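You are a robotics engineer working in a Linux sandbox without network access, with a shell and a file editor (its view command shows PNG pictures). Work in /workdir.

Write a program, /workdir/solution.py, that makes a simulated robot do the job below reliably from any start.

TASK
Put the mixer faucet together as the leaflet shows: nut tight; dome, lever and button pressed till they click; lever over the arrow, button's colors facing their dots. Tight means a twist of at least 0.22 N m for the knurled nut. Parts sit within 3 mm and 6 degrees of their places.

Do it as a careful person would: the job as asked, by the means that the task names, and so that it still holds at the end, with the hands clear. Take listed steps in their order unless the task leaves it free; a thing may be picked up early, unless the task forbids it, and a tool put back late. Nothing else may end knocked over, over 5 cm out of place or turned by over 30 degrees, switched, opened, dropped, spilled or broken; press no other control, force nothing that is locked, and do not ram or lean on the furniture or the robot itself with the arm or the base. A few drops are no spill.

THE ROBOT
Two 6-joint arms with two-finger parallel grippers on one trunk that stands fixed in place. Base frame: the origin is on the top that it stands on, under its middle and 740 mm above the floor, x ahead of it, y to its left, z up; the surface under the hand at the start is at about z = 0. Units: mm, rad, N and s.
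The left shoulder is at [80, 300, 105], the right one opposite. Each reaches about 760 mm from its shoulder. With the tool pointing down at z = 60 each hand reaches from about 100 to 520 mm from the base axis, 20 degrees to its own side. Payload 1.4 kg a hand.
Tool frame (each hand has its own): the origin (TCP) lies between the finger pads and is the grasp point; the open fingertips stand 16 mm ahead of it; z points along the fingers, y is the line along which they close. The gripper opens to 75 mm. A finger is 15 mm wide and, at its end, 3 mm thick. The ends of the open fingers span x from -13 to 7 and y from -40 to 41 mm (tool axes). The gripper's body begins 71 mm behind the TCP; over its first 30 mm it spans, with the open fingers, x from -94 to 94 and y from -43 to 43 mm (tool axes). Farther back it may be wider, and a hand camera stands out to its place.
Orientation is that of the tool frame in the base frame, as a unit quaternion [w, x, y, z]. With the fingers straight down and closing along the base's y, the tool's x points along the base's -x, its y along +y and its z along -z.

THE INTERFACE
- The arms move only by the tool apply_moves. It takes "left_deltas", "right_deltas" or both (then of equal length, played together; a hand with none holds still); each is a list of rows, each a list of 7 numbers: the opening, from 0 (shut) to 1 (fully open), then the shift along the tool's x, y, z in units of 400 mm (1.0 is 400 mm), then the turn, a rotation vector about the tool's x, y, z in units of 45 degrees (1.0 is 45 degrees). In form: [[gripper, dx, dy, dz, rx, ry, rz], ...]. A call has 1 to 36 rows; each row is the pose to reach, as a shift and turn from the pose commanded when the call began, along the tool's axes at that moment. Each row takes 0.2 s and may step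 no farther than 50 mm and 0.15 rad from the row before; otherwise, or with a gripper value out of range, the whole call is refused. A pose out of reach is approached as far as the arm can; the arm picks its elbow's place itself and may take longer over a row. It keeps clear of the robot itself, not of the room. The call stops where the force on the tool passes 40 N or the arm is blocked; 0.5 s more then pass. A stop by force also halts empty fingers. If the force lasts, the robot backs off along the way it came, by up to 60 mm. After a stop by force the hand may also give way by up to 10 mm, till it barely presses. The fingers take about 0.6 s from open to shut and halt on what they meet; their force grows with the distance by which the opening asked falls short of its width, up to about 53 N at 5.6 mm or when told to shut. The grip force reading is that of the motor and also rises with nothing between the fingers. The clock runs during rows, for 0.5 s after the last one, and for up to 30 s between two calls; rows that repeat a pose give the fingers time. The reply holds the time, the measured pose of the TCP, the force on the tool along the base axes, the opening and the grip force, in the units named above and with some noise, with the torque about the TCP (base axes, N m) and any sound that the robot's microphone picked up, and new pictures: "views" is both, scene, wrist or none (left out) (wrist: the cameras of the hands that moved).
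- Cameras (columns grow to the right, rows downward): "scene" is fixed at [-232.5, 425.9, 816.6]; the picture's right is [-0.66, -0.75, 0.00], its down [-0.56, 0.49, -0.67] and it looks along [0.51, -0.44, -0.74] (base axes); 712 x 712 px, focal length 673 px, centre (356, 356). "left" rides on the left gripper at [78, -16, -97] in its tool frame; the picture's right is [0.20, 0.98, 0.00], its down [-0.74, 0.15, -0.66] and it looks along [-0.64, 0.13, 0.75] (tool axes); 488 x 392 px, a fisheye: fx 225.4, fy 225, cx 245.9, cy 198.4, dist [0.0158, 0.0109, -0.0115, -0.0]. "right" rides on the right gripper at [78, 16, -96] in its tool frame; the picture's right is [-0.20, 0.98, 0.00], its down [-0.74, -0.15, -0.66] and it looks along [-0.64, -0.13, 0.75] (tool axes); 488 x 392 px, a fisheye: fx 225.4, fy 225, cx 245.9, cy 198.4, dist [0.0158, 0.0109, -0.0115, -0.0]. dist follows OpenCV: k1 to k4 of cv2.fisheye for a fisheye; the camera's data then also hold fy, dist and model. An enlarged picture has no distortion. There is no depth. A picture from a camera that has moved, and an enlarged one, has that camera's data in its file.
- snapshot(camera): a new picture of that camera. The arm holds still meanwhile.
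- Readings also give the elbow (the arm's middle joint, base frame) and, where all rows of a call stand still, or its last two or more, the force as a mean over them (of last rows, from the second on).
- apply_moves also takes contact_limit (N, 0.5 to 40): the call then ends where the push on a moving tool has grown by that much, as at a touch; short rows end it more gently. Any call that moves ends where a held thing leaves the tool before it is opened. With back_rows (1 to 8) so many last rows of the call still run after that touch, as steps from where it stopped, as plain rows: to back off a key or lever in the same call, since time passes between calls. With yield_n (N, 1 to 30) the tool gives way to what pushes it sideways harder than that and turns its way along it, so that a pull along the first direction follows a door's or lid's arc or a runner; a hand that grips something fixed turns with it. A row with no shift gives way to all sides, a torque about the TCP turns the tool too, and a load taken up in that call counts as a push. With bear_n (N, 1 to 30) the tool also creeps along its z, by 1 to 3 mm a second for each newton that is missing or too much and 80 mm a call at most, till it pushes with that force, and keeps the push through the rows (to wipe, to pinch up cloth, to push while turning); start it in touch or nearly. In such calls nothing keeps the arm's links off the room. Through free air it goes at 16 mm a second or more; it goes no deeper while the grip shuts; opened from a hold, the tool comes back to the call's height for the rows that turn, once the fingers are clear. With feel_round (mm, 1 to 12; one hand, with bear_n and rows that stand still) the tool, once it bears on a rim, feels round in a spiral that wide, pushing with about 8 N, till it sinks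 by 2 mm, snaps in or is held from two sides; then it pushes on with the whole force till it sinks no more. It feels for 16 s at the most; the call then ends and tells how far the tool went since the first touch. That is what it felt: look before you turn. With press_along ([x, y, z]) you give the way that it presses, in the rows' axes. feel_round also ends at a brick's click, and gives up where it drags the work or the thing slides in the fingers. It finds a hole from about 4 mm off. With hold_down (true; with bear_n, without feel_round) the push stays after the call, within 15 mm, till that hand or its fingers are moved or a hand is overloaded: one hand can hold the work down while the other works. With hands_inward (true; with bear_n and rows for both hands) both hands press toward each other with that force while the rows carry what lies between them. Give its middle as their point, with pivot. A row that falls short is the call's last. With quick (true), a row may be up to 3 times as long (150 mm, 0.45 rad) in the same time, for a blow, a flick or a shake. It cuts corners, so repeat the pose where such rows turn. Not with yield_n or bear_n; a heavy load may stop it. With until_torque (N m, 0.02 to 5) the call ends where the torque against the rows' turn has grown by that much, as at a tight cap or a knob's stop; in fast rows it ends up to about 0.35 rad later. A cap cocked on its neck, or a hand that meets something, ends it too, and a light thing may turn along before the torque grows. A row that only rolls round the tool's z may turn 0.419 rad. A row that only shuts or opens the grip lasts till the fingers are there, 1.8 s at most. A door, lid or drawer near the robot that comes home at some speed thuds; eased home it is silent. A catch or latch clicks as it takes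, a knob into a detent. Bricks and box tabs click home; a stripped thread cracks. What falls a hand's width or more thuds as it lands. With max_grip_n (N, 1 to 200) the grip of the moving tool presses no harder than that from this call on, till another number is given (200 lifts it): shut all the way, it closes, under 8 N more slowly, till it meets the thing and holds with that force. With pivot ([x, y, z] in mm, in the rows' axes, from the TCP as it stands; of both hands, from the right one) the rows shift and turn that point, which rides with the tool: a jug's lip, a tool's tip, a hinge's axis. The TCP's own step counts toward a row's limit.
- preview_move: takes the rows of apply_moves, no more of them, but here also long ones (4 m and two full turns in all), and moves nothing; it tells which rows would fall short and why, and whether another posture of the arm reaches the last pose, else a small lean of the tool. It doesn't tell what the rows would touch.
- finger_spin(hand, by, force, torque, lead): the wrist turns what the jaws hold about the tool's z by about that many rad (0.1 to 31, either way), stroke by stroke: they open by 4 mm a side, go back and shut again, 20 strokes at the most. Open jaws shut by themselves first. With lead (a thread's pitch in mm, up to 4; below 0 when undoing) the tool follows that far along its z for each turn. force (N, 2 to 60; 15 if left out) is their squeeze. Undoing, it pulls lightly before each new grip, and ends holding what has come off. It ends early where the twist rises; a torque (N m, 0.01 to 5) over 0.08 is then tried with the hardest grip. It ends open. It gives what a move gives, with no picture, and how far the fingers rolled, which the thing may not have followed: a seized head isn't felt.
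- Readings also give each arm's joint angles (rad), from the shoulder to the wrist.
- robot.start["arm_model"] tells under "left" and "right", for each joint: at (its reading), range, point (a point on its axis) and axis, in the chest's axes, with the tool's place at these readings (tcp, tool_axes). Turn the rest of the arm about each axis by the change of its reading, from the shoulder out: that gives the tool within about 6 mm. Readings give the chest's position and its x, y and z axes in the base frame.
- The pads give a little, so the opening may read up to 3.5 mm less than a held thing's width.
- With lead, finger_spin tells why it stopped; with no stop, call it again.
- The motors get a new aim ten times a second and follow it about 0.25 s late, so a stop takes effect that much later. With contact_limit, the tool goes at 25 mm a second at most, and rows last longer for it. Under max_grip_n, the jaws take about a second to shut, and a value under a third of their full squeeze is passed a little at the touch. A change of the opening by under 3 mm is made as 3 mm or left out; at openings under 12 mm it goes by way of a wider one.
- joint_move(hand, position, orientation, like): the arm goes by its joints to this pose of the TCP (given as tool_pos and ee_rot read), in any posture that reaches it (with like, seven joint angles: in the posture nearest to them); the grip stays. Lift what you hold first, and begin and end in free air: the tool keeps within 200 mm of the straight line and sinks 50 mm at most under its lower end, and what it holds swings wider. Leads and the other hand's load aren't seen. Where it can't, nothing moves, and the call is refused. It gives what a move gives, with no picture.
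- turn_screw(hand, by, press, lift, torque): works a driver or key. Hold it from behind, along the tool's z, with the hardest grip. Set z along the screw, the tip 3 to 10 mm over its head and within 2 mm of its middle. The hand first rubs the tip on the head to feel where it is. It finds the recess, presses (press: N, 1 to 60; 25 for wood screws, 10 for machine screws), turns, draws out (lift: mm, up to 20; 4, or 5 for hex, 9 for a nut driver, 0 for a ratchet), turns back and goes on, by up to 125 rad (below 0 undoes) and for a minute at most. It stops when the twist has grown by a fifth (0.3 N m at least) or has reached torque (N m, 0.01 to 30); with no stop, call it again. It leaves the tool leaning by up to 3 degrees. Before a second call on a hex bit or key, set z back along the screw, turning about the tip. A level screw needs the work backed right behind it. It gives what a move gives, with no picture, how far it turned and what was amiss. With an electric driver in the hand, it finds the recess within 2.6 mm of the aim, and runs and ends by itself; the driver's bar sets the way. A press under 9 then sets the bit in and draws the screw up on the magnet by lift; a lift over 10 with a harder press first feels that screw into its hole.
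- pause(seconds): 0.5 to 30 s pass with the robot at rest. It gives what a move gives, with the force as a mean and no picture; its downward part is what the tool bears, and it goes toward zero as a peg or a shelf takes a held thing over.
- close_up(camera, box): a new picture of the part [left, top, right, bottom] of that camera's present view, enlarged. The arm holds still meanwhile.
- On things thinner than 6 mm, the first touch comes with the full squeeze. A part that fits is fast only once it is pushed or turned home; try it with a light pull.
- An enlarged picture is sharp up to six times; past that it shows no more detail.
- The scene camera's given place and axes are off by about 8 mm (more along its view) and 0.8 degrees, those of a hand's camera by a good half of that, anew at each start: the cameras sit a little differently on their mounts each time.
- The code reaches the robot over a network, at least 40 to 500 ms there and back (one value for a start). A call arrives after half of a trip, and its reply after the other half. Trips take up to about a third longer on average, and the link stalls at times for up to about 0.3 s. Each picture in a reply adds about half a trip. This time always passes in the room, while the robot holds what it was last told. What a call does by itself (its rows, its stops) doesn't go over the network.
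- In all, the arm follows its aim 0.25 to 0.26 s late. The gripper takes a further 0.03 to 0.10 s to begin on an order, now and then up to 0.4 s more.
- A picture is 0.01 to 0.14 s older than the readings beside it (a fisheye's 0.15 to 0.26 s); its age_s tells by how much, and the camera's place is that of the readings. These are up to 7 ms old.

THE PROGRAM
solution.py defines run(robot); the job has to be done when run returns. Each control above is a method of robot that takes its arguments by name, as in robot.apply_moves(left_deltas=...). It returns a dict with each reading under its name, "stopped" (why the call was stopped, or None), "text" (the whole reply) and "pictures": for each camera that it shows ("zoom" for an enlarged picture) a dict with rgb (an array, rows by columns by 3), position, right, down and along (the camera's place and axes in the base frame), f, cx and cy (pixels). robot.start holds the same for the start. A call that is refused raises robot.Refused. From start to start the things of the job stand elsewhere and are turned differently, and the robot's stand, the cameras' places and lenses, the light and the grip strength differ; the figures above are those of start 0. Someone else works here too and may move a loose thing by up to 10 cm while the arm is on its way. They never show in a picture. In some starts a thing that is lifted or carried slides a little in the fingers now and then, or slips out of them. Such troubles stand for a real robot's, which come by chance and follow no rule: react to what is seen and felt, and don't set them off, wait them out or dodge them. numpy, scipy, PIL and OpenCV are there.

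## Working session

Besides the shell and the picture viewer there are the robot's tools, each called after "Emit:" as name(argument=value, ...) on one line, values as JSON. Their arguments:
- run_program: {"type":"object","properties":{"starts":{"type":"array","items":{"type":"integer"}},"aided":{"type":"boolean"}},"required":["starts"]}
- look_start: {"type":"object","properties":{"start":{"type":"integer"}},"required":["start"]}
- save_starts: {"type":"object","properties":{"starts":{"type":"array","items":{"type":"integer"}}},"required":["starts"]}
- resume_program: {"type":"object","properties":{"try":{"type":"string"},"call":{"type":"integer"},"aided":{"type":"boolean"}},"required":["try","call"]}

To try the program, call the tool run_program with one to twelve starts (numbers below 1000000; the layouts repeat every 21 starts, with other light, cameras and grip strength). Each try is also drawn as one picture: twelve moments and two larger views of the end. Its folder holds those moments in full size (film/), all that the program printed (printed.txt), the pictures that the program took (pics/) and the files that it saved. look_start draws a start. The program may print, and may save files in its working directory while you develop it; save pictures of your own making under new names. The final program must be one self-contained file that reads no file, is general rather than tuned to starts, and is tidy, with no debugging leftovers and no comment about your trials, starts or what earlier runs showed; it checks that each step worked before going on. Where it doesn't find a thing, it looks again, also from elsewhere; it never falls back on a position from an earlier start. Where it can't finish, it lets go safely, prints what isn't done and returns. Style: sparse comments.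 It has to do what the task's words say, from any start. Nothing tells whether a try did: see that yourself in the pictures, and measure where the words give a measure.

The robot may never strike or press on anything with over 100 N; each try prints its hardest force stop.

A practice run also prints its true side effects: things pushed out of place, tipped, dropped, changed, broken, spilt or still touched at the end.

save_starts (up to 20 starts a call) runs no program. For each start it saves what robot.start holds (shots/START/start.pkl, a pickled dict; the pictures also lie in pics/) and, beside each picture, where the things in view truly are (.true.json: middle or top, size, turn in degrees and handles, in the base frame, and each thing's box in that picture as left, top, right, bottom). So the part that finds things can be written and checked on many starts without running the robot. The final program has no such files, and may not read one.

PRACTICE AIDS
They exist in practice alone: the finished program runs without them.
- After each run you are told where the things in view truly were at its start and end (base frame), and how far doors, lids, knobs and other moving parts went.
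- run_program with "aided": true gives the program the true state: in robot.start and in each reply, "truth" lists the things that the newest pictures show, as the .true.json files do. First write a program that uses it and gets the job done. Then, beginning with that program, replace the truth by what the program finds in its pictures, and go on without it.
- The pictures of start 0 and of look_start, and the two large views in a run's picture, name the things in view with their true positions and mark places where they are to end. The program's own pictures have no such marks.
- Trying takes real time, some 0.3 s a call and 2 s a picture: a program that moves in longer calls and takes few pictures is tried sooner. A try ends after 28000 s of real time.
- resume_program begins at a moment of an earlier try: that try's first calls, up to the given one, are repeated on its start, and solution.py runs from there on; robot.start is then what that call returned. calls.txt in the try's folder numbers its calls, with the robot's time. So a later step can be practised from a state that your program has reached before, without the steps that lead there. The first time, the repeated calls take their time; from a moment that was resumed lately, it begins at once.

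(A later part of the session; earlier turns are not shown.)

```bash
cd /workdir; sed -n 1308,1870p solution.py
```

```text
# ---------------------------------------------------------------- the job

TILES = [(30, -400), (-140, -400), (-140, -210), (30, -210), (-140, 0), (30, 210), (-140, 210), (-140, 400), (30, 400)]
OUTSKIRTS = [(210, 430), (20, 70), (20, -70), (210, -430)]
TWIST, PITCH = 0.35, 2.0


class Job:
    def __init__(self, robot):
        self.robot, self.sounds = robot, []
        self.arms = [Arm(robot, name, self.sounds) for name in ("left", "right")]
        self.cell = Cell(self.arms)
        self.parts, self.block = self.cell.parts, self.cell.block
        self.granite, self.views, self.done = None, [], []

    # ---- getting about

    def travel(self, arm, goal):
        """Moves an arm to joint angles, with the other one out of the way."""
        other = self.cell.other(arm)
        if not other.load and abs(other.motors - other.parking()).max() > 0.1:
            self.move(other, other.parking())
        self.move(arm, goal)

    def move(self, arm, goal):
        aims, last = [arm.aim], arm.motors
        for stop in self.cell.route(arm, goal):
            if abs(stop - last).max() > 1e-6:
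                aims, last = aims + arm.swing(aims[-1], stop) + [stop], stop
        arm.go(aims[1:] + [goal])

    def turn_to(self, point, radius, distance, elevation, arms=None, skip=None):
        """Brings the camera that is best placed to bear on a point, and gives its arm."""
        options = [(*self.cell.viewpoint(arm, point, distance, elevation, radius, skip), arm) for arm in arms or self.arms]
        cost, motors, arm = min(options, key=lambda option: option[0])
        if not np.isfinite(cost):
            raise NoView("no camera gets a view")
        self.travel(arm, motors)
        return arm

    def look_at(self, point, radius, *where):
        return self.turn_to(point, radius, *where).look(point + radius * np.r_[np.eye(3), -np.eye(3)])

    # ---- finding things

    def find_block(self):
        """Lays the world frame on the block. Till it is found, the arms keep well away from the table's far sides."""
        stand = shift(-260, -90, 0)
        for arm in self.arms:
            arm.stand = stand
        picture = self.robot.start["pictures"]["scene"]
        views = itertools.chain([View(picture, stand @ camera_pose(picture))],
                                (self.look_at(vector(20, y, 0), 160, 360, rad(60), self.arms[:1]) for y in (-120, 0, -240, -60, -180)))
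        for view in views:
            T = spot_block(view)
            if T is not None:
                for arm in self.arms:
                    arm.stand = inv(level(T)) @ stand
                return
        raise Trouble("the faucet block is not found")

    def calibrate(self):
        shots = []
        for arm in self.arms:
            for motors in self.postures(arm):
                self.travel(arm, motors)
                view = arm.look(SLAB_CORNERS, 20)
                T = spot_block(view)
                if T is not None:
                    shots.append((arm, view, fit([view], BLOCK, T, [0.3] * 3 + [40] * 3, (6, 4, 3, 2, 1.5, 1, 1))[0]))
        self.granite = Granite([view for _, view, _ in shots], [T for *_, T in shots])
        shots = [(arm, view, self.granite.track(view, T)) for arm, view, T in shots]
        for arm in self.arms:
            own = [(view, T) for owner, view, T in shots if owner is arm and T is not None]
            if len(own) < 6:
                raise Trouble(f"the {arm.name} camera does not see the block well enough")
            print(f"{arm.name} arm calibrated to {arm.calibrate(*zip(*own)):.1f} mm")

    def postures(self, arm):
        """Unlike postures in which the camera sees the block."""
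        x, y, z, azimuth, lean, roll = self.cell.dice.uniform([-170, -80, 170, -1.9, -0.6, -0.5], [30, 240, 280, 1.9, 0.8, 0.5], (8000, 6)).T
        tools = shift(x, arm.side * y, z) @ leaning(arm.azimuth([0, 0]) + azimuth, lean) @ turn(roll, 0, 0)
        motors, eyes = arm.motors_for(tools), at(tools, arm.mount[:3, 3])
        uv = arm.fisheye(at(inv(tools @ arm.mount), MARKS))
        motors = motors[(room(motors) > 0.08) & ((uv > [90, 35]) & (uv < [400, 150])).all((1, 2))
                        & (eyes[:, 2] > 0.6 * norm(eyes, axis=1)) & (eyes[:, 0] < -20)]
        gaps = self.cell.gaps(arm, motors, arm.opening)
        motors = motors[np.delete(gaps, [4, 5, 6], 1).min(1) > MARGIN]
        chosen = [motors[norm(motors - motors.mean(0), axis=1).argmin()]]
        while len(chosen) < 11:
            chosen.append(motors[norm((motors[:, None] - chosen) * [2, 2, 2, 2, 1.5, 1], axis=-1).min(1).argmax()])
        return chosen[:1] + sorted(chosen[1:], key=lambda q: q[5])

    def overview(self, x, y):
        return self.look_at(vector(x, y, 10), 160, 330, rad(62))

    def survey(self, tiles):
        self.views = []
        for x, y in tiles:
            with contextlib.suppress(NoView):
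                self.views.append(self.overview(x, y))
        self.cell.trays = spot_trays(self.views)

    def sightings(self, part, views):
        known = [thing for thing in self.cell.things() if thing not in self.cell.trays]
        found = [sighting for view in views for sighting in sightings(view, part, self.block.pose, known, self.cell.dice)]
        return sorted(found, key=lambda sighting: -sighting[0])

    def find(self, part):
        """Looks closely wherever the wide views hint at the part; takes new ones if that fails."""
        part.lose()
        for attempt in range(4):
            if attempt or not self.views:
                self.survey(TILES + OUTSKIRTS * (attempt > 1))
            elif part.last_seen is not None:
                self.views = [self.overview(*at(part.last_seen, part.shape.middle)[:2])]
            tried = []
            for _, poses in self.sightings(part, self.views):
                point = at(poses[0], part.shape.middle)
                if len(tried) < 4 and all(norm(point - other) > 30 for other in tried):
                    tried.append(point)
                    with contextlib.suppress(NoView):
                        if self.identify(part, point, part.clear - 0.05 * (attempt > 1)):
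                            return
            if part.last_seen is not None and self.inspect(part, 0.62 - 0.05 * attempt):
                return
        raise Missing(f"the {part.name} is not found")

    def identify(self, part, point, least):
        view = self.look_at(point, norm(part.shape.half) + 25, 260, rad(65 if part.shape is CARTRIDGE else 50))
        found, best = self.sightings(part, [view])[:4], 0
        doubt, twin = [0.08, 0.08, 0.1, 2.5, 2.5, 4], {FOOT: GLIDE, GLIDE: FOOT}.get(part.shape)
        for rating, poses in found:
            if best and rating < found[0][0] - 0.12:
                break
            poses, (nearer, *jolt) = self.cell.dice.choice(poses, 3000), self.cell.dice.normal(size=(7, 3000))
            propped = poses @ about(part.shape.middle, twist(np.repeat([0.25, 3], 3)[:, None] * jolt))
            propped[:, :3, 3] += np.outer(np.maximum(18 * nearer, 0), unit(view.eye - point))
            T, score = self.weigh(part, [view], poses, doubt, propped)
            if twin and refine([view], twin, raised(T, np.array([-8, 0, 8])), doubt)[1] > score:
                continue
            score = (score + view.rate(part.shape, T[None], 1.2)[0]) / 2
            merit = score - 0.05 * (tilt(T) > FALLEN)
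            if score > least and merit > best:
                best = merit
                part.pose = lug_turn(view, T) if part.shape is CARTRIDGE else button_end(view, T) if part.shape is BUTTON else T
        return best > 0

    def sharpen(self, part, views, guesses, doubt):
        """The part's pose near the guesses, and how well the views bear it out."""
        first = np.reshape(guesses, (-1, 4, 4))[0]
        screens = [thing for thing in self.cell.things(part) if norm(thing.middle() - first[:3, 3]) < 200]
        T, score = refine(views, part.shape, guesses, doubt, screens=screens)
        if part.shape is BUTTON and tilt(T) < FALLEN and not part.fallen:
            return button_turn(views, T), score
        return T if part.keyed and part.shape is not BUTTON else T @ turn(0, 0, -heading(inv(first) @ T)), score

    def weigh(self, part, views, expected, doubt, *unexpected):
        """As sharpen; a pose from one of the unexpected sets is taken only if it fits clearly better."""
        T, score = self.sharpen(part, views, expected, doubt)
        rivals = [self.sharpen(part, views, poses, [0.06, 0.06, 0.09, 1.5, 1.5, 1.5]) for poses in unexpected]
        other, better = max(rivals, key=lambda result: result[1], default=(T, score))
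        return (other, better) if better > score + 0.06 else (T, score)

    def sight_block(self, arm):
        """The block's pose as the arm now sees it. Follows the block if it has been moved."""
        view = arm.look(at(self.block.pose, SLAB_CORNERS), 10)
        T = self.granite.track(view, self.block.pose)
        if T is None:
            T = spot_block(view)
            T = None if T is None else self.granite.track(view, T)
        if T is None:
            return self.block.pose
        change = level(T) @ inv(self.block.pose)
        if norm(at(change, at(self.block.pose, SLAB_CORNERS)) - at(self.block.pose, SLAB_CORNERS), axis=1).max() > 6:
            for thing in [self.block] + self.done:
                thing.pose = change @ thing.pose
            raise Trouble("the block has moved")
        return T

    def inspect(self, part, least=0.47):
        """Measures where a part sits on the faucet, from more sides if it is not plainly in its seat; False if it is not there."""
        dice, views, results = self.cell.dice, [], []
        last = part.last_seen if part.pose is None else part.pose
        seat = at_height(self.block.pose, part.seat) @ turn(0, 0, heading(inv(self.block.pose) @ last))
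        highest = np.clip(last[2, 3], part.seat + 6, part.entry) + 6 - part.seat
        lift = dice.uniform(0, highest, 3000)
        x, y, roll, pitch, yaw = dice.normal(size=(5, 3000))
        home = raised(seat, lift / highest * (1 + (part.drop + 2) * part.loose)) @ turn(0, 0, 0.1 * yaw)
        high = raised(seat, lift) @ turn(*[roll, pitch] * (0.015 + lift / 150), 0.1 * yaw)
        cocked = shift(2 * x, 2 * y, lift) @ seat @ about(part.shape.middle * UP, turn(0.35 * roll, 0.35 * pitch, 0.3 * yaw))
        size = norm(part.shape.half)
        for elevation in rad([50, 60, 40] if part.shape is BUTTON else [32, 42, 25]):
            arm = self.turn_to(at(seat, part.shape.middle), size, 170 + size, elevation, skip=part)
            T = self.sight_block(arm)
            views.append(arm.look(np.r_[at(seat, part.shape.skin), at(raised(seat, highest), part.shape.skin)], 12))
            views[-1].camera = self.block.pose @ inv(T) @ views[-1].camera
            T, score = self.weigh(part, views, home, [0.025, 0.025, 0.05, 0.6, 0.6, 1.5], high, cocked)
            if score > least and T[2, 3] > part.seat - 2:
                results.append(T)
                if score > 0.57 and self.seated(part, T):
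                    break
        if results:
            part.pose = results[-1]
        return bool(results)

    def on_faucet(self, T):
        return norm((T - self.block.pose)[:2, 3]) < 12 and T[2, 3] > SLAB - 5

    def seated(self, part, T):
        return self.on_faucet(T) and T[2, 3] < part.seat + 2 + (part.drop + 2) * part.loose and tilt(T) < rad(5 + 3 * part.loose)

    def askew(self, part):
        return heading(inv(self.block.pose) @ part.pose)

    # ---- handling

    def targets(self, part):
        """The poses that a part should get to next, what speaks against each, and the height from which it comes."""
        if part.fallen:
            return *self.cell.ways_up(part), LIFT
        yaws = rad(range(-90, 91, 15) if part.shape is SPOUT else [0])
        lowest = part.seat + part.drop
        return at_height(self.block.pose, lowest) @ turn(0, 0, yaws), (yaws != 0) + abs(yaws) / 2, self.top() + 20 - lowest

    def top(self):
        return max(thing.points()[:, 2].max() for thing in [self.block] + self.done if thing.shape is not SPOUT)

    def take(self, arm, part, grasp):
        """Closes the fingers on a part, looking at it again and again on the way down."""
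        arm.opening = part.opening
        part.failed_grasps.append(part.pose @ grasp)
        self.travel(arm, arm.motors_for(raised(part.pose @ grasp, LIFT)))
        for heights in ((35,), (20, 12), ()):
            view = arm.look(part.core(part.pose), 12)
            T, score = self.sharpen(part, [view], part.pose, [0.03, 0.03, 0.1, 4, 4, 2])
            if score < 0.5:
                part.lose()
                raise Trouble(f"the {part.name} is no longer there")
            part.pose = T
            for height in heights:
                arm.creep(raised(T @ grasp, height))
        arm.descend(T @ grasp, [0, 0, 12], 1.0)
        arm.grip(0, max_grip_n=part.squeeze)
        if not -4 < arm.width - part.width < 1.8:
            part.lose()
            raise Trouble(f"the fingers missed the {part.name}")
        part.failed_grasps.pop()
        arm.load, arm.hold = part, inv(arm.tool) @ T

    def release(self, arm):
        part = arm.unload()
        arm.grip(part.opening - 2)
        self.withdraw(arm)

    def withdraw(self, arm):
        """Lifts a hand, with its load or with open fingers, clear of what lies under it."""
        if not arm.load and arm.opening == 0:
            arm.grip(arm.width + 8)
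        low = (arm.carried if arm.load else arm.tool @ shift(0, 0, 16))[:3, 3]
        near = norm((low - self.block.pose[:3, 3])[:2]) < 60
        height = (self.top() + 25 if near else LIFT + 15) - low[2]
        if height > 5:
            arm.rise(height)

    def check_hold(self, arm):
        """Measures how the part lies in the fingers, and gives how far it has moved there."""
        part, guess = arm.load, arm.carried
        view = arm.look(part.core(guess), 16)
        x, z, pitch, yaw = (self.cell.dice.normal(size=(2500, 4)) * [6, 6, 0.15, 0.25 * part.keyed]).T
        slips = arm.tool @ shift(x, 0, z) @ about([0, 0, 10], turn(0, pitch, 0)) @ arm.hold @ turn(0, 0, yaw)
        T, score = self.weigh(part, [view], guess, [0.04] * 3 + [1.2] * 3, slips)
        arm.hold = inv(arm.tool) @ T
        return norm(at(T, part.shape.skin) - at(guess, part.shape.skin), axis=1).max()

    def move_part(self, part):
        """Takes a part to the faucet, or to a stop on the way."""
        targets, penalties, above = self.targets(part)
        plan = self.cell.plan(part, targets, penalties, above)
        if not plan:
            for arm in self.cell.holders():
                self.put_aside(arm)
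            part.lose()
            raise Trouble(f"no hand can move the {part.name}")
        arm, grasp, goal = plan
        if not arm.load:
            self.take(arm, part, grasp)
            self.withdraw(arm)
        part.failed_grasps.append(goal @ inv(arm.hold))
        self.travel(arm, arm.motors_for(raised(goal, above if self.on_faucet(goal) else LIFT) @ inv(arm.hold)))
        part.failed_grasps.pop()
        if self.check_hold(arm) > 8:
            return
        if self.on_faucet(goal):
            self.insert(arm, goal)
        else:
            fallen = part.fallen
            self.set_down(arm, goal)
            if fallen:
                part.lose()

    def hand_over(self, part):
        """Rights a round part that lies upside down: one hand takes it by its foot and holds it out to the other."""
        if not self.cell.holders():
            grips = (turn(0, 0, rad(range(0, 360, 15)))[:, None] @ grasps(part)[0]).reshape(-1, 4, 4)
            choice = self.cell.choose(part, part.pose[None], grips, 3 * (1 - grips[:, 2, 2]))
            if not choice:
                part.lose()
                raise Trouble(f"no hand can turn the {part.name} over")
            self.take(choice[0], part, choice[1])
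            self.withdraw(choice[0])
        giver, taker = sorted(self.arms, key=lambda arm: not arm.load)
        self.check_hold(giver)
        motors, grasp = self.cell.meeting(giver)
        self.travel(giver, motors)
        offered = copy.copy(part)
        offered.pose = giver.carried
        self.take(taker, offered, grasp)
        giver.load, taker.load, part.pose = None, part, level(part.pose)
        giver.grip(part.opening)
        giver.trace(between(giver.tool, giver.tool @ shift(0, 0, -50), 15))

    def drag(self, ring):
        """Slides a ring out of a tight place with the shut fingers in its hole, and gives whether it did."""
        path = self.cell.way_out(ring)
        if path is None:
            return False
        low, high = np.percentile(ring.points()[:, 2], [0, 100])
        azimuth, lean = np.reshape(np.meshgrid(rad(range(0, 360, 15)), rad([8, 15, 22, 29])), (2, -1))
        tips = inv(ring.pose) @ shift(*ring.middle()[:2], 0) @ fingertips(azimuth, lean, -5, max(high - 7, low + 0.3))
        width, ring.width, ring.opening = ring.width, 0, 0
        try:
            choice = self.cell.choose(ring, path[[0, -1]], tips, abs(lean - rad(20)))
            if choice:
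                arm, grasp = choice
                self.take(arm, ring, grasp)
                arm.creep(path @ grasp)
                arm.unload().lose()
        finally:
            ring.width = width
        return bool(choice)

    def set_down(self, arm, goal):
        arm.descend(goal @ inv(arm.hold), arm.hold[:3, 3], 1.5)
        self.release(arm)

    def insert(self, arm, goal):
        part = arm.load
        mouth, above = vector(0, 0, part.entry), part.entry - goal[2, 3]
        arm.descend(raised(goal, above + 12) @ inv(arm.hold), arm.hold[:3, 3], 1.5)
        off = at(self.sight_block(arm), mouth) - at(self.block.pose, mouth)
        goal = shift(*off) @ goal
        self.check_hold(arm)
        arm.descend(raised(goal, above + 3) @ inv(arm.hold), arm.hold[:3, 3], 0.5)
        self.sounds.clear()
        self.slide(arm, goal, 2.5 if part.shape is BUTTON else 4)
        self.release(arm)

    def slide(self, arm, goal, slack):
        """Lowers the held part to the goal, wiggling it where it catches farther above than slack."""
        step, depth = 6.0, goal[2, 3]
        while arm.carried[2, 3] > depth + 2:
            before, lead = arm.carried[2, 3], arm.lead
            aim = max(before - step, depth - 1)
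            arm.creep(at_height(goal, np.linspace(before, aim, 4)[1:]) @ inv(arm.hold))
            if arm.carried[2, 3] < before - 0.4 * (before - aim):
                step = min(step + 3, 15)
            elif arm.carried[2, 3] < depth + slack:
                break
            else:
                arm.lead, step = lead, 6.0
                self.wiggle(arm, goal)

    def wiggle(self, arm, goal):
        """Rubs the held part to and fro in a star under a light push, till it sinks."""
        top, lag, bias = arm.carried[2, 3], 5.0, np.zeros(2)
        for k in range(32):
            here = (arm.carried - goal)[:2, 3]
            spot = min(2 + 0.15 * k, 5) * np.array([np.cos(2.7 * k), np.sin(2.7 * k)])
            way = unit(spot - here)
            aims = np.linspace(here + 0.7 * lag * way, spot + lag * way, 4) + bias
            rocking = np.linspace(0, (-1) ** k * min(0.02 + 0.005 * k, 0.14), 4) * (arm.load.shape in (CARTRIDGE, LEVER))
            arm.trace(shift(*aims.T, 0) @ at_height(goal, top) @ turn(0, 0, rocking) @ inv(arm.hold), 2 + k / 16)
            if arm.carried[2, 3] < max(top - 2.5, goal[2, 3] + 2):
                return
            short = spot - (arm.carried - goal)[:2, 3]
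            lag, bias = np.clip(lag + 0.6 * short @ way, 1, 14), np.clip(bias + 0.3 * short, -6, 6)
        raise Trouble(f"the {arm.load.name} does not go on")

    def press(self, part):
        """Pushes on the part's top with the fingertips, ever harder, and gives whether it has clicked."""
        azimuth, lean = np.reshape(np.meshgrid(rad(range(0, 360, 10)), rad(range(6, 42, 7))), (2, -1))
        tips = fingertips(azimuth, lean, 2.5, part.shape.middle[2] + part.shape.half[2])
        choice = self.cell.choose(part, part.pose[None], raised(tips, 3), ((lean - rad(13)) / rad(15)) ** 2)
        if not choice:
            raise Trouble(f"no hand can press the {part.name}")
        arm, T = choice[0], part.pose @ raised(choice[1], -3)
        arm.opening, heard = part.span, len(self.sounds)
        self.travel(arm, arm.motors_for(raised(T, 35)))
        T = shift(*(at(self.sight_block(arm), T[:3, 3]) - at(self.block.pose, T[:3, 3]))[:2], 0) @ T
        arm.descend(raised(T, 2.5), [6, 0, 16], 0.6)
        for force in range(3, 52 if not self.clicked() else 16 if part.shape is BUTTON else 28, 4):
            stop = arm.trace(T, force)
            if stop or len(self.sounds) > heard or arm.force[2] > 32:
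                break
        arm.trace(T)
        arm.rise(35)
        part.loose = not self.clicked()
        return not part.loose

    def clicked(self):
        return self.sounds[-1:] not in ([], ["pop"])

    def swivel(self, part):
        """Turns a part on the faucet toward the arrow."""
        for angle in -self.askew(part) * np.array([1, 0.5, 0.25]):
            choice = self.cell.choose(part, part.pose @ turn(0, 0, np.linspace(0, angle, 7)), *grasps(part))
            if choice:
                break
        else:
            raise Trouble(f"no hand can turn the {part.name}")
        arm, grasp = choice
        self.take(arm, part, raised(grasp, -1.5 * (part.shape is BUTTON)))
        arc = about(self.block.pose[:3, 3], turn(0, 0, np.linspace(0, angle, 12))) @ arm.tool
        arm.creep(arc)
        arm.creep(arc[-1])
        self.release(arm)
        part.leeway = min(part.leeway + rad(0.4), rad(4.5))

    def strokes(self, nut):
        """The arm and the longest clockwise sweep of its tool round the nut."""
        sweeps = []
        for arm, lean in itertools.product(self.arms, rad([15, 22, 29])):
            azimuths = arm.azimuth(nut.pose[:3, 3]) + rad(np.arange(80, -81, -8))
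            tools = shift(*self.block.pose[:2, 3], 0) @ fingertips(azimuths, lean, 8 * lean - 6.5, nut.pose[2, 3] + 5)
            motors = arm.motors_for(raised(tools[:, None], np.array([-6, 10, 50])))
            free = room(motors).min(1) > 0.08
            free[free] = self.cell.gaps(arm, motors[free, 1:], 75, nut).min((1, 2)) > 3
            sweeps += [(arm, tools[list(run)]) for ok, run in itertools.groupby(range(len(free)), lambda i: free[i]) if ok]
        arm, sweep = max(sweeps + [(None, [])], key=lambda option: len(option[1]))
        if len(sweep) < 6:
            raise Trouble("no hand can turn the nut")
        return arm, sweep

    def tighten(self, nut):
        """Screws the nut down, stroke by stroke, till it resists the twist in two strokes running."""
        arm, sweep = self.strokes(nut)
        arm.opening, tight = 75, False
        self.travel(arm, arm.motors_for(raised(sweep[0], 50)))
        for _ in range(4 + 200 // (len(sweep) - 1)):
            arm.descend(sweep[0], [0, 0, 12], 1.5)
            arm.grip(0, max_grip_n=19)
            if abs(arm.width - nut.width) > 4:
                raise Trouble("the fingers missed the nut")
            start = heading(arm.tool)
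            stop = arm.trace(between(sweep[0], sweep[5], angle=0.025) if tight else sweep[1:], 3, until_torque=TWIST)
            turned = (start - heading(arm.tool) + 0.3) % (2 * np.pi) - 0.3
            resists = bool(stop) or arm.torque[2] > TWIST
            arm.grip(75)
            if stop and "torque" not in stop:
                raise Trouble(f"the {arm.name} hand stopped: {stop}")
            if resists and tight:
                nut.loose = False
                return self.withdraw(arm)
            tight = resists
            sweep = raised(sweep, -PITCH * turned / (2 * np.pi))
            arm.trace(sweep[int(max(turned, 0) / rad(8))::-1])
        raise Trouble("the nut does not get tight")

    # ---- the whole

    def advance(self, part):
        """Takes the next step toward a part's being mounted, and gives whether it is."""
        for arm in self.arms:
            self.withdraw(arm)
        part.loose |= part.snaps and self.sounds[-1:] == ["pop"]
        if part.pose is None:
            self.find(part)
        held = self.cell.holders()
        if held or not self.on_faucet(part.pose):
            if not part.keyed and tilt(part.pose) > INVERTED:
                self.hand_over(part)
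            elif held or part.keyed or not self.drag(part):
                self.move_part(part)
            return False
        if not self.inspect(part):
            if part not in self.done:
                part.lose()
            raise Trouble(f"the {part.name} is not seen on the faucet")
        seated = part in self.done or self.seated(part, part.pose)
        if part.shape is NUT and part.pose[2, 3] < part.seat + part.drop + 4 and (part.loose or not seated):
            self.tighten(part)
        elif not seated:
            self.move_part(part)
        elif part.keyed and part.shape is not CARTRIDGE and abs(self.askew(part)) > part.leeway + rad(5) * part.loose:
            self.swivel(part)
        elif not part.loose:
            return True
        elif not self.press(part):
            print(f"The {part.name} does not click.")
            self.move_part(part)
        return False

    def mount(self, part):
        self.sounds.clear()
        for _ in range(14):
            try:
                if self.advance(part):
                    return
            except (Trouble, ValueError) as trouble:
                print(f"{part.name}: {trouble}")
        raise Trouble(f"the {part.name} is not in its place")

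    def assemble(self):
        self.find_block()
        self.calibrate()
        for part in self.parts:
            self.find(part)
        for part in self.parts:
            self.mount(part)
            self.done.append(part)
            if part.shape is SPOUT:  # from now on, fingers on its collar would also grip the nut
                part.grip_x, part.width, part.opening, part.grips = OUTLET, 25, 40, {88: 0, 94: 0.6}
        for part in self.parts:
            if part.shape in (SPOUT, LEVER):
                self.mount(part)

    def retire(self):
        """Sets down whatever a hand still holds and parks both arms."""
        for arm in self.arms:
            with contextlib.suppress(Trouble, ValueError):
                self.withdraw(arm)
                if arm.load:
                    self.put_aside(arm)
        for arm in self.arms:
            with contextlib.suppress(Trouble):
                self.move(arm, arm.parking())

    def put_aside(self, arm):
        """Sets a held part down in a free spot: the right way up if the hand can, else as it comes."""
        part = arm.load
        for attitude in (*part.rests, pose((leaning(0, rad(20)) @ arm.hold)[:3, :3], 0)):
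            spots = self.cell.free_spots(part, attitude)[:, None] @ turn(0, 0, rad([0] if part.keyed else range(0, 360, 20)))
            spots = raised(spots[:, :, None], np.array([0, 4, 8])).reshape(-1, 4, 4)
            cost = self.cell.effort(arm, part, spots, inv(arm.hold)[None])[:, 0] + spots[:, 2, 3]
            if np.isfinite(cost).any():
                with contextlib.suppress(Trouble):
                    self.travel(arm, arm.motors_for(raised(spots[cost.argmin()], LIFT) @ inv(arm.hold)))
                    self.set_down(arm, spots[cost.argmin()])
            if not arm.load:
                return
        raise Trouble(f"there is no place for the {part.name}")


def run(robot):
    job = Job(robot)
    try:
        job.assemble()
        print("The faucet is assembled.")
    except (Trouble, Missing) as trouble:
        print(f"Stopped: {trouble}. Not mounted:", ", ".join(p.name for p in job.parts if p not in job.done) or "none")
    finally:
        job.retire()
```

Emit:
run_program(starts=[20,22,23,24,25,27], aided=false)

```text
start 20: the program ran to its end; ended at 1142 s after 572 calls; force stops 0; side effects: none; picture: runs/053_start20/film.png
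truly, at the start (base frame, mm): foot ring middle [284.0, 216.0, 10.0], turned -83.0 degrees; glide ring middle [263.0, 391.0, 15.0], turned -83.0 degrees; glide ring middle [274.0, 304.0, 15.0], turned -83.0 degrees; swivel spout middle [371.0, 228.0, 31.0], turned 12.0 degrees; valve cartridge middle [364.0, -242.0, 42.0], turned 130.0 degrees; knurled nut middle [378.0, -309.0, 18.0], turned -91.0 degrees; dome cover middle [376.0, -397.0, 13.0], turned -91.0 degrees; faucet lever middle [291.0, -312.0, 13.0], turned -164.0 degrees; hot and cold button middle [227.0, -414.0, 7.0], turned 118.0 degrees; parts tray middle [336.0, -308.0, 11.0], turned -91.0 degrees; parts tray middle [315.0, 309.0, 37.0], turned -83.0 degrees; leaflet middle [556.0, 55.0, 133.0], turned -95.0 degrees; faucet block middle [315.0, -13.0, 61.0], turned -90.0 degrees
truly, at the end (base frame, mm): foot ring middle [315.0, -12.0, 38.0], turned -95.0 degrees; glide ring middle [314.0, -13.0, 101.0], turned -124.0 degrees; glide ring middle [315.0, -13.0, 46.0], turned -157.0 degrees; swivel spout middle [255.0, -14.0, 100.0], turned -89.0 degrees; knurled nut middle [315.0, -13.0, 118.0], turned -59.0 degrees; dome cover middle [315.0, -13.0, 134.0], turned -93.0 degrees; faucet lever middle [277.0, -12.0, 159.0], turned -92.0 degrees; hot and cold button middle [315.0, -13.0, 174.0], turned -89.0 degrees; parts tray middle [315.0, 309.0, 37.0], turned -83.0 degrees; parts tray middle [336.0, -308.0, 11.0], turned -91.0 degrees
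left arm calibrated to 0.3 mm
right arm calibrated to 0.4 mm
The faucet is assembled.

start 22: the program ran to its end; ended at 1238 s after 626 calls; force stops 0; side effects: none; picture: runs/053_start22/film.png
truly, at the start (base frame, mm): foot ring middle [276.0, 94.0, 10.0], turned -89.0 degrees; glide ring middle [273.0, 270.0, 15.0], turned -89.0 degrees; glide ring middle [275.0, 182.0, 15.0], turned -89.0 degrees; swivel spout middle [359.0, 200.0, 57.0], turned -179.0 degrees; valve cartridge middle [332.0, -302.0, 42.0], turned 35.0 degrees; knurled nut middle [375.0, -382.0, 18.0], turned -65.0 degrees; dome cover middle [362.0, -486.0, 13.0], turned -90.0 degrees; faucet lever middle [243.0, -450.0, 17.0], turned 55.0 degrees; hot and cold button middle [247.0, -522.0, 11.0], turned 51.0 degrees; parts tray middle [317.0, 183.0, 37.0], turned -89.0 degrees; parts tray middle [320.0, -398.0, 11.0], turned -90.0 degrees; leaflet middle [572.0, -195.0, 133.0], turned -85.0 degrees; faucet block middle [315.0, -113.0, 61.0], turned -90.0 degrees
truly, at the end (base frame, mm): foot ring middle [315.0, -113.0, 38.0], turned -128.0 degrees; glide ring middle [315.0, -113.0, 101.0], turned -166.0 degrees; glide ring middle [315.0, -113.0, 46.0], turned -151.0 degrees; swivel spout middle [255.0, -113.0, 100.0], turned -90.0 degrees; knurled nut middle [315.0, -113.0, 118.0], turned -86.0 degrees; dome cover middle [315.0, -113.0, 134.0], turned -14.0 degrees; faucet lever middle [278.0, -113.0, 159.0], turned -89.0 degrees; hot and cold button middle [316.0, -113.0, 174.0], turned -89.0 degrees; parts tray middle [320.0, -398.0, 11.0], turned -90.0 degrees; parts tray middle [317.0, 183.0, 37.0], turned -89.0 degrees; faucet block middle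 [315.0, -113.0, 61.0], turned -90.0 degrees; leaflet middle [572.0, -195.0, 133.0], turned -85.0 degrees
left arm calibrated to 0.5 mm
right arm calibrated to 0.4 mm
nut: the nut is no longer there
The faucet is assembled.

start 23: the program ran to its end; ended at 1169 s after 582 calls; force stops 0; side effects: none; picture: runs/053_start23/film.png
truly, at the start (base frame, mm): foot ring middle [294.0, 77.0, 10.0], turned -88.0 degrees; glide ring middle [288.0, 253.0, 15.0], turned -88.0 degrees; glide ring middle [157.0, 306.0, 2.0], turned -25.0 degrees; swivel spout middle [385.0, 150.0, 32.0], turned -81.0 degrees; valve cartridge middle [339.0, -323.0, 42.0], turned 143.0 degrees; knurled nut middle [357.0, -435.0, 18.0], turned -92.0 degrees; dome cover middle [354.0, -523.0, 13.0], turned -92.0 degrees; faucet lever middle [258.0, -447.0, 16.0], turned -23.0 degrees; hot and cold button middle [191.0, -450.0, 7.0], turned 81.0 degrees; parts tray middle [333.0, 167.0, 37.0], turned -88.0 degrees; parts tray middle [315.0, -434.0, 11.0], turned -92.0 degrees; faucet block middle [315.0, -163.0, 61.0], turned -90.0 degrees
truly, at the end (base frame, mm): foot ring middle [315.0, -163.0, 38.0], turned -122.0 degrees; glide ring middle [315.0, -163.0, 101.0], turned -141.0 degrees; swivel spout middle [255.0, -165.0, 100.0], turned -89.0 degrees; knurled nut middle [315.0, -163.0, 118.0], turned -27.0 degrees; dome cover middle [315.0, -163.0, 134.0], turned -20.0 degrees; faucet lever middle [277.0, -163.0, 159.0], turned -90.0 degrees; hot and cold button middle [315.0, -163.0, 174.0], turned -90.0 degrees; parts tray middle [315.0, -433.0, 11.0], turned -92.0 degrees; faucet block middle [315.0, -163.0, 61.0], turned -90.0 degrees; parts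 tray middle [333.0, 167.0, 37.0], turned -88.0 degrees; leaflet middle [559.0, -213.0, 133.0], turned -88.0 degrees
left arm calibrated to 0.4 mm
right arm calibrated to 0.3 mm
nut: the nut is no longer there
The faucet is assembled.

start 24: the program ran to its end; ended at 1454 s after 663 calls; force stops 0; side effects: none; picture: runs/053_start24/film.png
truly, at the start (base frame, mm): foot ring middle [247.0, 360.0, 6.0], turned -166.0 degrees; glide ring middle [261.0, 237.0, 15.0], turned -94.0 degrees; glide ring middle [254.0, 149.0, 15.0], turned -94.0 degrees; swivel spout middle [374.0, 232.0, 31.0], turned 155.0 degrees; valve cartridge middle [321.0, -295.0, 42.0], turned 83.0 degrees; knurled nut middle [339.0, -394.0, 18.0], turned -177.0 degrees; dome cover middle [373.0, -489.0, 13.0], turned -123.0 degrees; faucet lever middle [278.0, -451.0, 19.0], turned 0.0 degrees; hot and cold button middle [226.0, -447.0, 7.0], turned 46.0 degrees; parts tray middle [296.0, 146.0, 37.0], turned -94.0 degrees; parts tray middle [320.0, -398.0, 11.0], turned -90.0 degrees; leaflet middle [560.0, -61.0, 133.0], turned -89.0 degrees; faucet block middle [315.0, -113.0, 61.0], turned -90.0 degrees
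truly, at the end (base frame, mm): foot ring middle [315.0, -113.0, 38.0], turned 151.0 degrees; glide ring middle [316.0, -113.0, 46.0], turned 179.0 degrees; glide ring middle [315.0, -113.0, 101.0], turned -140.0 degrees; swivel spout middle [255.0, -111.0, 100.0], turned -91.0 degrees; knurled nut middle [315.0, -113.0, 118.0], turned -161.0 degrees; dome cover middle [315.0, -113.0, 134.0], turned -110.0 degrees; faucet lever middle [277.0, -113.0, 159.0], turned -90.0 degrees; hot and cold button middle [315.0, -113.0, 174.0], turned -89.0 degrees; parts tray middle [320.0, -398.0, 11.0], turned -90.0 degrees; parts tray middle [294.0, 147.0, 37.0], turned -93.0 degrees; faucet block middle [315.0, -113.0, 61.0], turned -90.0 degrees
left arm calibrated to 0.3 mm
right arm calibrated to 0.3 mm
spout: the spout is no longer there
The faucet is assembled.

start 25: the program ran to its end; ended at 1273 s after 717 calls; force stops 0; side effects: none; picture: runs/053_start25/film.png
truly, at the start (base frame, mm): foot ring middle [177.0, 396.0, 6.0], turned 97.0 degrees; glide ring middle [294.0, 435.0, 15.0], turned -92.0 degrees; glide ring middle [292.0, 347.0, 15.0], turned -92.0 degrees; swivel spout middle [376.0, 360.0, 57.0], turned 178.0 degrees; valve cartridge middle [333.0, -116.0, 42.0], turned -146.0 degrees; knurled nut middle [363.0, -198.0, 18.0], turned -87.0 degrees; dome cover middle [368.0, -286.0, 13.0], turned -87.0 degrees; faucet lever middle [235.0, -137.0, 12.0], turned -125.0 degrees; hot and cold button middle [111.0, -180.0, 7.0], turned 58.0 degrees; parts tray middle [334.0, 346.0, 37.0], turned -92.0 degrees; parts tray middle [321.0, -201.0, 11.0], turned -87.0 degrees; leaflet middle [542.0, 150.0, 133.0], turned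 -90.0 degrees; faucet block middle [315.0, 87.0, 61.0], turned -90.0 degrees; parts tray middle [430.0, 410.0, -208.0], turned -90.0 degrees
truly, at the end (base frame, mm): foot ring middle [315.0, 87.0, 38.0], turned -60.0 degrees; glide ring middle [315.0, 87.0, 46.0], turned -129.0 degrees; glide ring middle [315.0, 87.0, 101.0], turned -96.0 degrees; swivel spout middle [255.0, 89.0, 100.0], turned -91.0 degrees; knurled nut middle [315.0, 87.0, 118.0], turned -55.0 degrees; dome cover middle [315.0, 87.0, 134.0], turned -91.0 degrees; faucet lever middle [277.0, 87.0, 159.0], turned -90.0 degrees; hot and cold button middle [315.0, 87.0, 174.0], turned -89.0 degrees; parts tray middle [334.0, 346.0, 37.0], turned -92.0 degrees; parts tray middle [321.0, -201.0, 11.0], turned -87.0 degrees; faucet block middle [315.0, 87.0, 61.0], turned -90.0 degrees; leaflet middle [542.0, 150.0, 133.0], turned -90.0 degrees
left arm calibrated to 0.3 mm
right arm calibrated to 0.4 mm
The faucet is assembled.

start 27: the program ran to its end; ended at 1211 s after 606 calls; force stops 0; side effects: none; picture: runs/053_start27/film.png
truly, at the start (base frame, mm): foot ring middle [121.0, 91.0, 6.0], turned 37.0 degrees; glide ring middle [293.0, 283.0, 15.0], turned -90.0 degrees; glide ring middle [293.0, 195.0, 15.0], turned -90.0 degrees; swivel spout middle [441.0, 289.0, 27.0], turned 123.0 degrees; valve cartridge middle [316.0, -322.0, 42.0], turned 164.0 degrees; knurled nut middle [374.0, -400.0, 18.0], turned -87.0 degrees; dome cover middle [379.0, -488.0, 13.0], turned -87.0 degrees; faucet lever middle [246.0, -481.0, 17.0], turned 76.0 degrees; hot and cold button middle [195.0, -383.0, 7.0], turned 147.0 degrees; parts tray middle [335.0,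 196.0, 37.0], turned -90.0 degrees; parts tray middle [332.0, -402.0, 11.0], turned -87.0 degrees; leaflet middle [559.0, -48.0, 133.0], turned -91.0 degrees; faucet block middle [315.0, -113.0, 61.0], turned -90.0 degrees
truly, at the end (base frame, mm): foot ring middle [315.0, -113.0, 38.0], turned -23.0 degrees; glide ring middle [315.0, -113.0, 101.0], turned -168.0 degrees; glide ring middle [315.0, -113.0, 46.0], turned -143.0 degrees; swivel spout middle [255.0, -111.0, 100.0], turned -91.0 degrees; knurled nut middle [315.0, -113.0, 118.0], turned -54.0 degrees; dome cover middle [315.0, -113.0, 134.0], turned -11.0 degrees; faucet lever middle [277.0, -112.0, 159.0], turned -91.0 degrees; hot and cold button middle [315.0, -113.0, 174.0], turned -90.0 degrees; parts tray middle [333.0, -402.0, 11.0], turned -87.0 degrees; parts tray middle [335.0, 196.0, 37.0], turned -90.0 degrees; faucet block middle [315.0, -113.0, 61.0], turned -90.0 degrees
left arm calibrated to 0.5 mm
right arm calibrated to 0.2 mm
The faucet is assembled.
```

View /workdir/runs/053_start20/film.png

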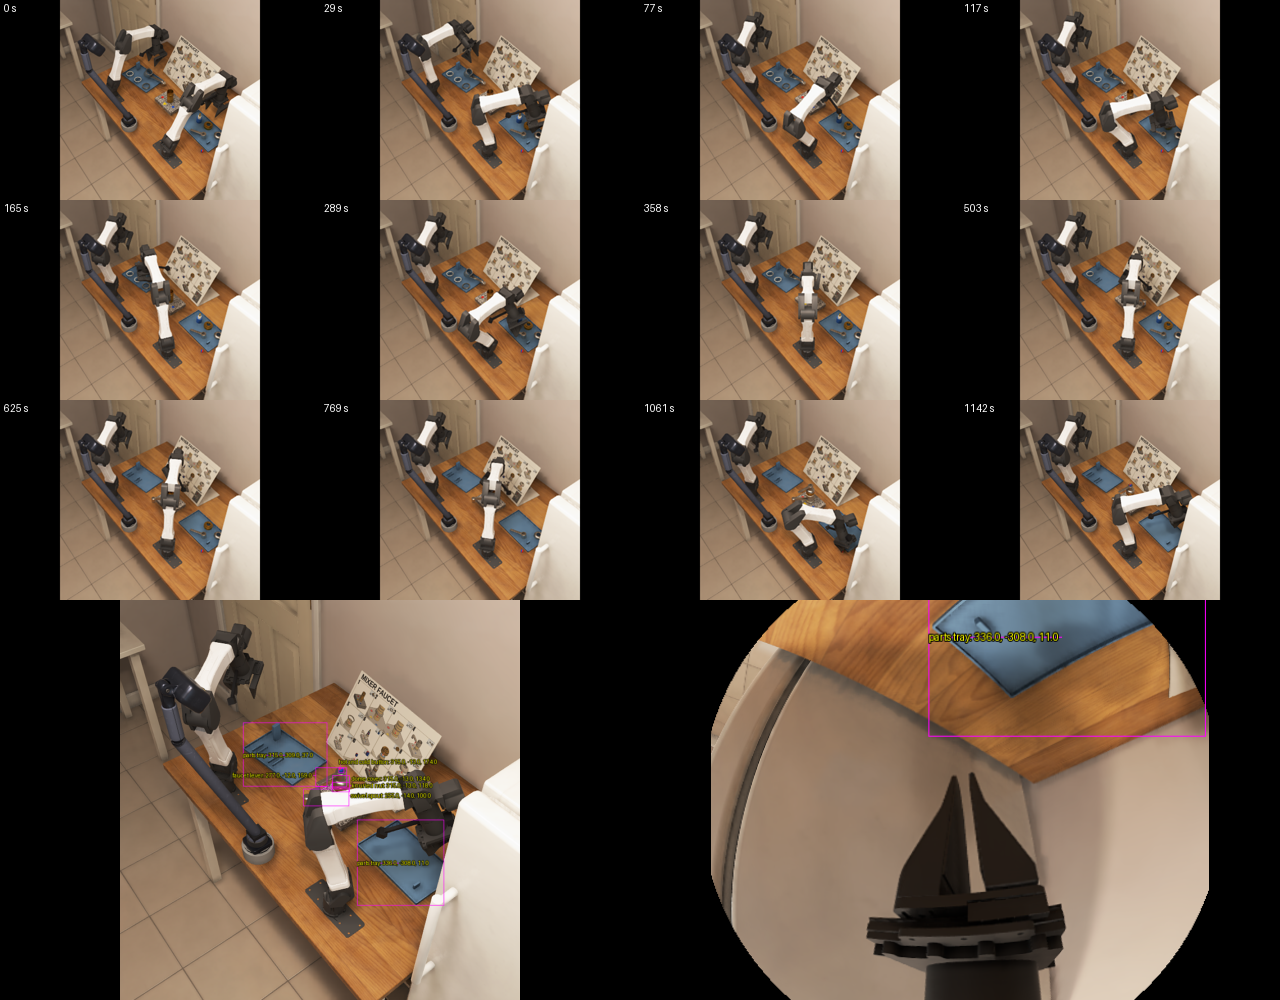

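```bash
cd /workdir/runs; ls 053_start20; ls 053_start20/film; head -c 1500 053_start20/calls.txt; echo; grep -c . 053_start20/calls.txt; grep -i -n "click\|torque" 053_start20/calls.txt | cut -c1-260 | tail -30
```

```text
calls.txt
film
film.png
pics
printed.txt
solution.py
00_0s.png
01_29s.png
02_77s.png
03_117s.png
04_165s.png
05_289s.png
06_358s.png
07_503s.png
08_625s.png
09_769s.png
10_1061s.png
11_1142s.png
1 3.2 s apply_moves
2 6.3 s apply_moves
3 6.5 s close_up
4 13.1 s apply_moves
5 13.3 s close_up
6 17.1 s apply_moves
7 17.3 s close_up
8 23.2 s apply_moves
9 23.4 s close_up
10 29.0 s apply_moves
11 29.2 s close_up
12 32.4 s apply_moves
13 32.6 s close_up
14 36.6 s apply_moves
15 36.8 s close_up
16 40.2 s apply_moves
17 40.4 s close_up
18 46.2 s apply_moves
19 46.4 s close_up
20 50.7 s apply_moves
21 50.9 s close_up
22 54.3 s apply_moves
23 54.5 s close_up
24 59.8 s apply_moves
25 64.3 s apply_moves
26 64.5 s close_up
27 70.0 s apply_moves
28 70.1 s close_up
29 73.0 s apply_moves
30 73.1 s close_up
31 77.4 s apply_moves
32 77.6 s close_up
33 81.2 s apply_moves
34 81.4 s close_up
35 84.8 s apply_moves
36 85.0 s close_up
37 88.0 s apply_moves
38 88.2 s close_up
39 92.2 s apply_moves
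40 92.3 s close_up
41 96.3 s apply_moves
42 96.7 s close_up
43 99.3 s apply_moves
44 99.5 s close_up
45 102.5 s apply_moves
46 102.7 s close_up
47 116.8 s apply_moves
48 117.0 s close_up
49 122.2 s apply_moves
50 130.1 s apply_moves
51 130.3 s close_up
52 132.8 s apply_moves
53 132.9 s close_up
54 139.4 s apply_moves
55 142.1 s apply_moves
56 142.3 s close_up
57 146.3 s apply_moves
58 146.5 s close_up
59 151.3 s apply_moves
60 154.0 s apply_moves
61 154.2 s close_up
62 157.1 s apply_moves
63 165.0 s apply_moves
64 167.4 s apply_moves
65 167.6 s close_up
66 169.8 s apply_moves
67 170.0 s close_up
68 178.1 s apply_moves
69 181.1 s apply_moves
70 183.0 s apply_moves
71 183.2 s close_up
72 218.7 s apply
572
```

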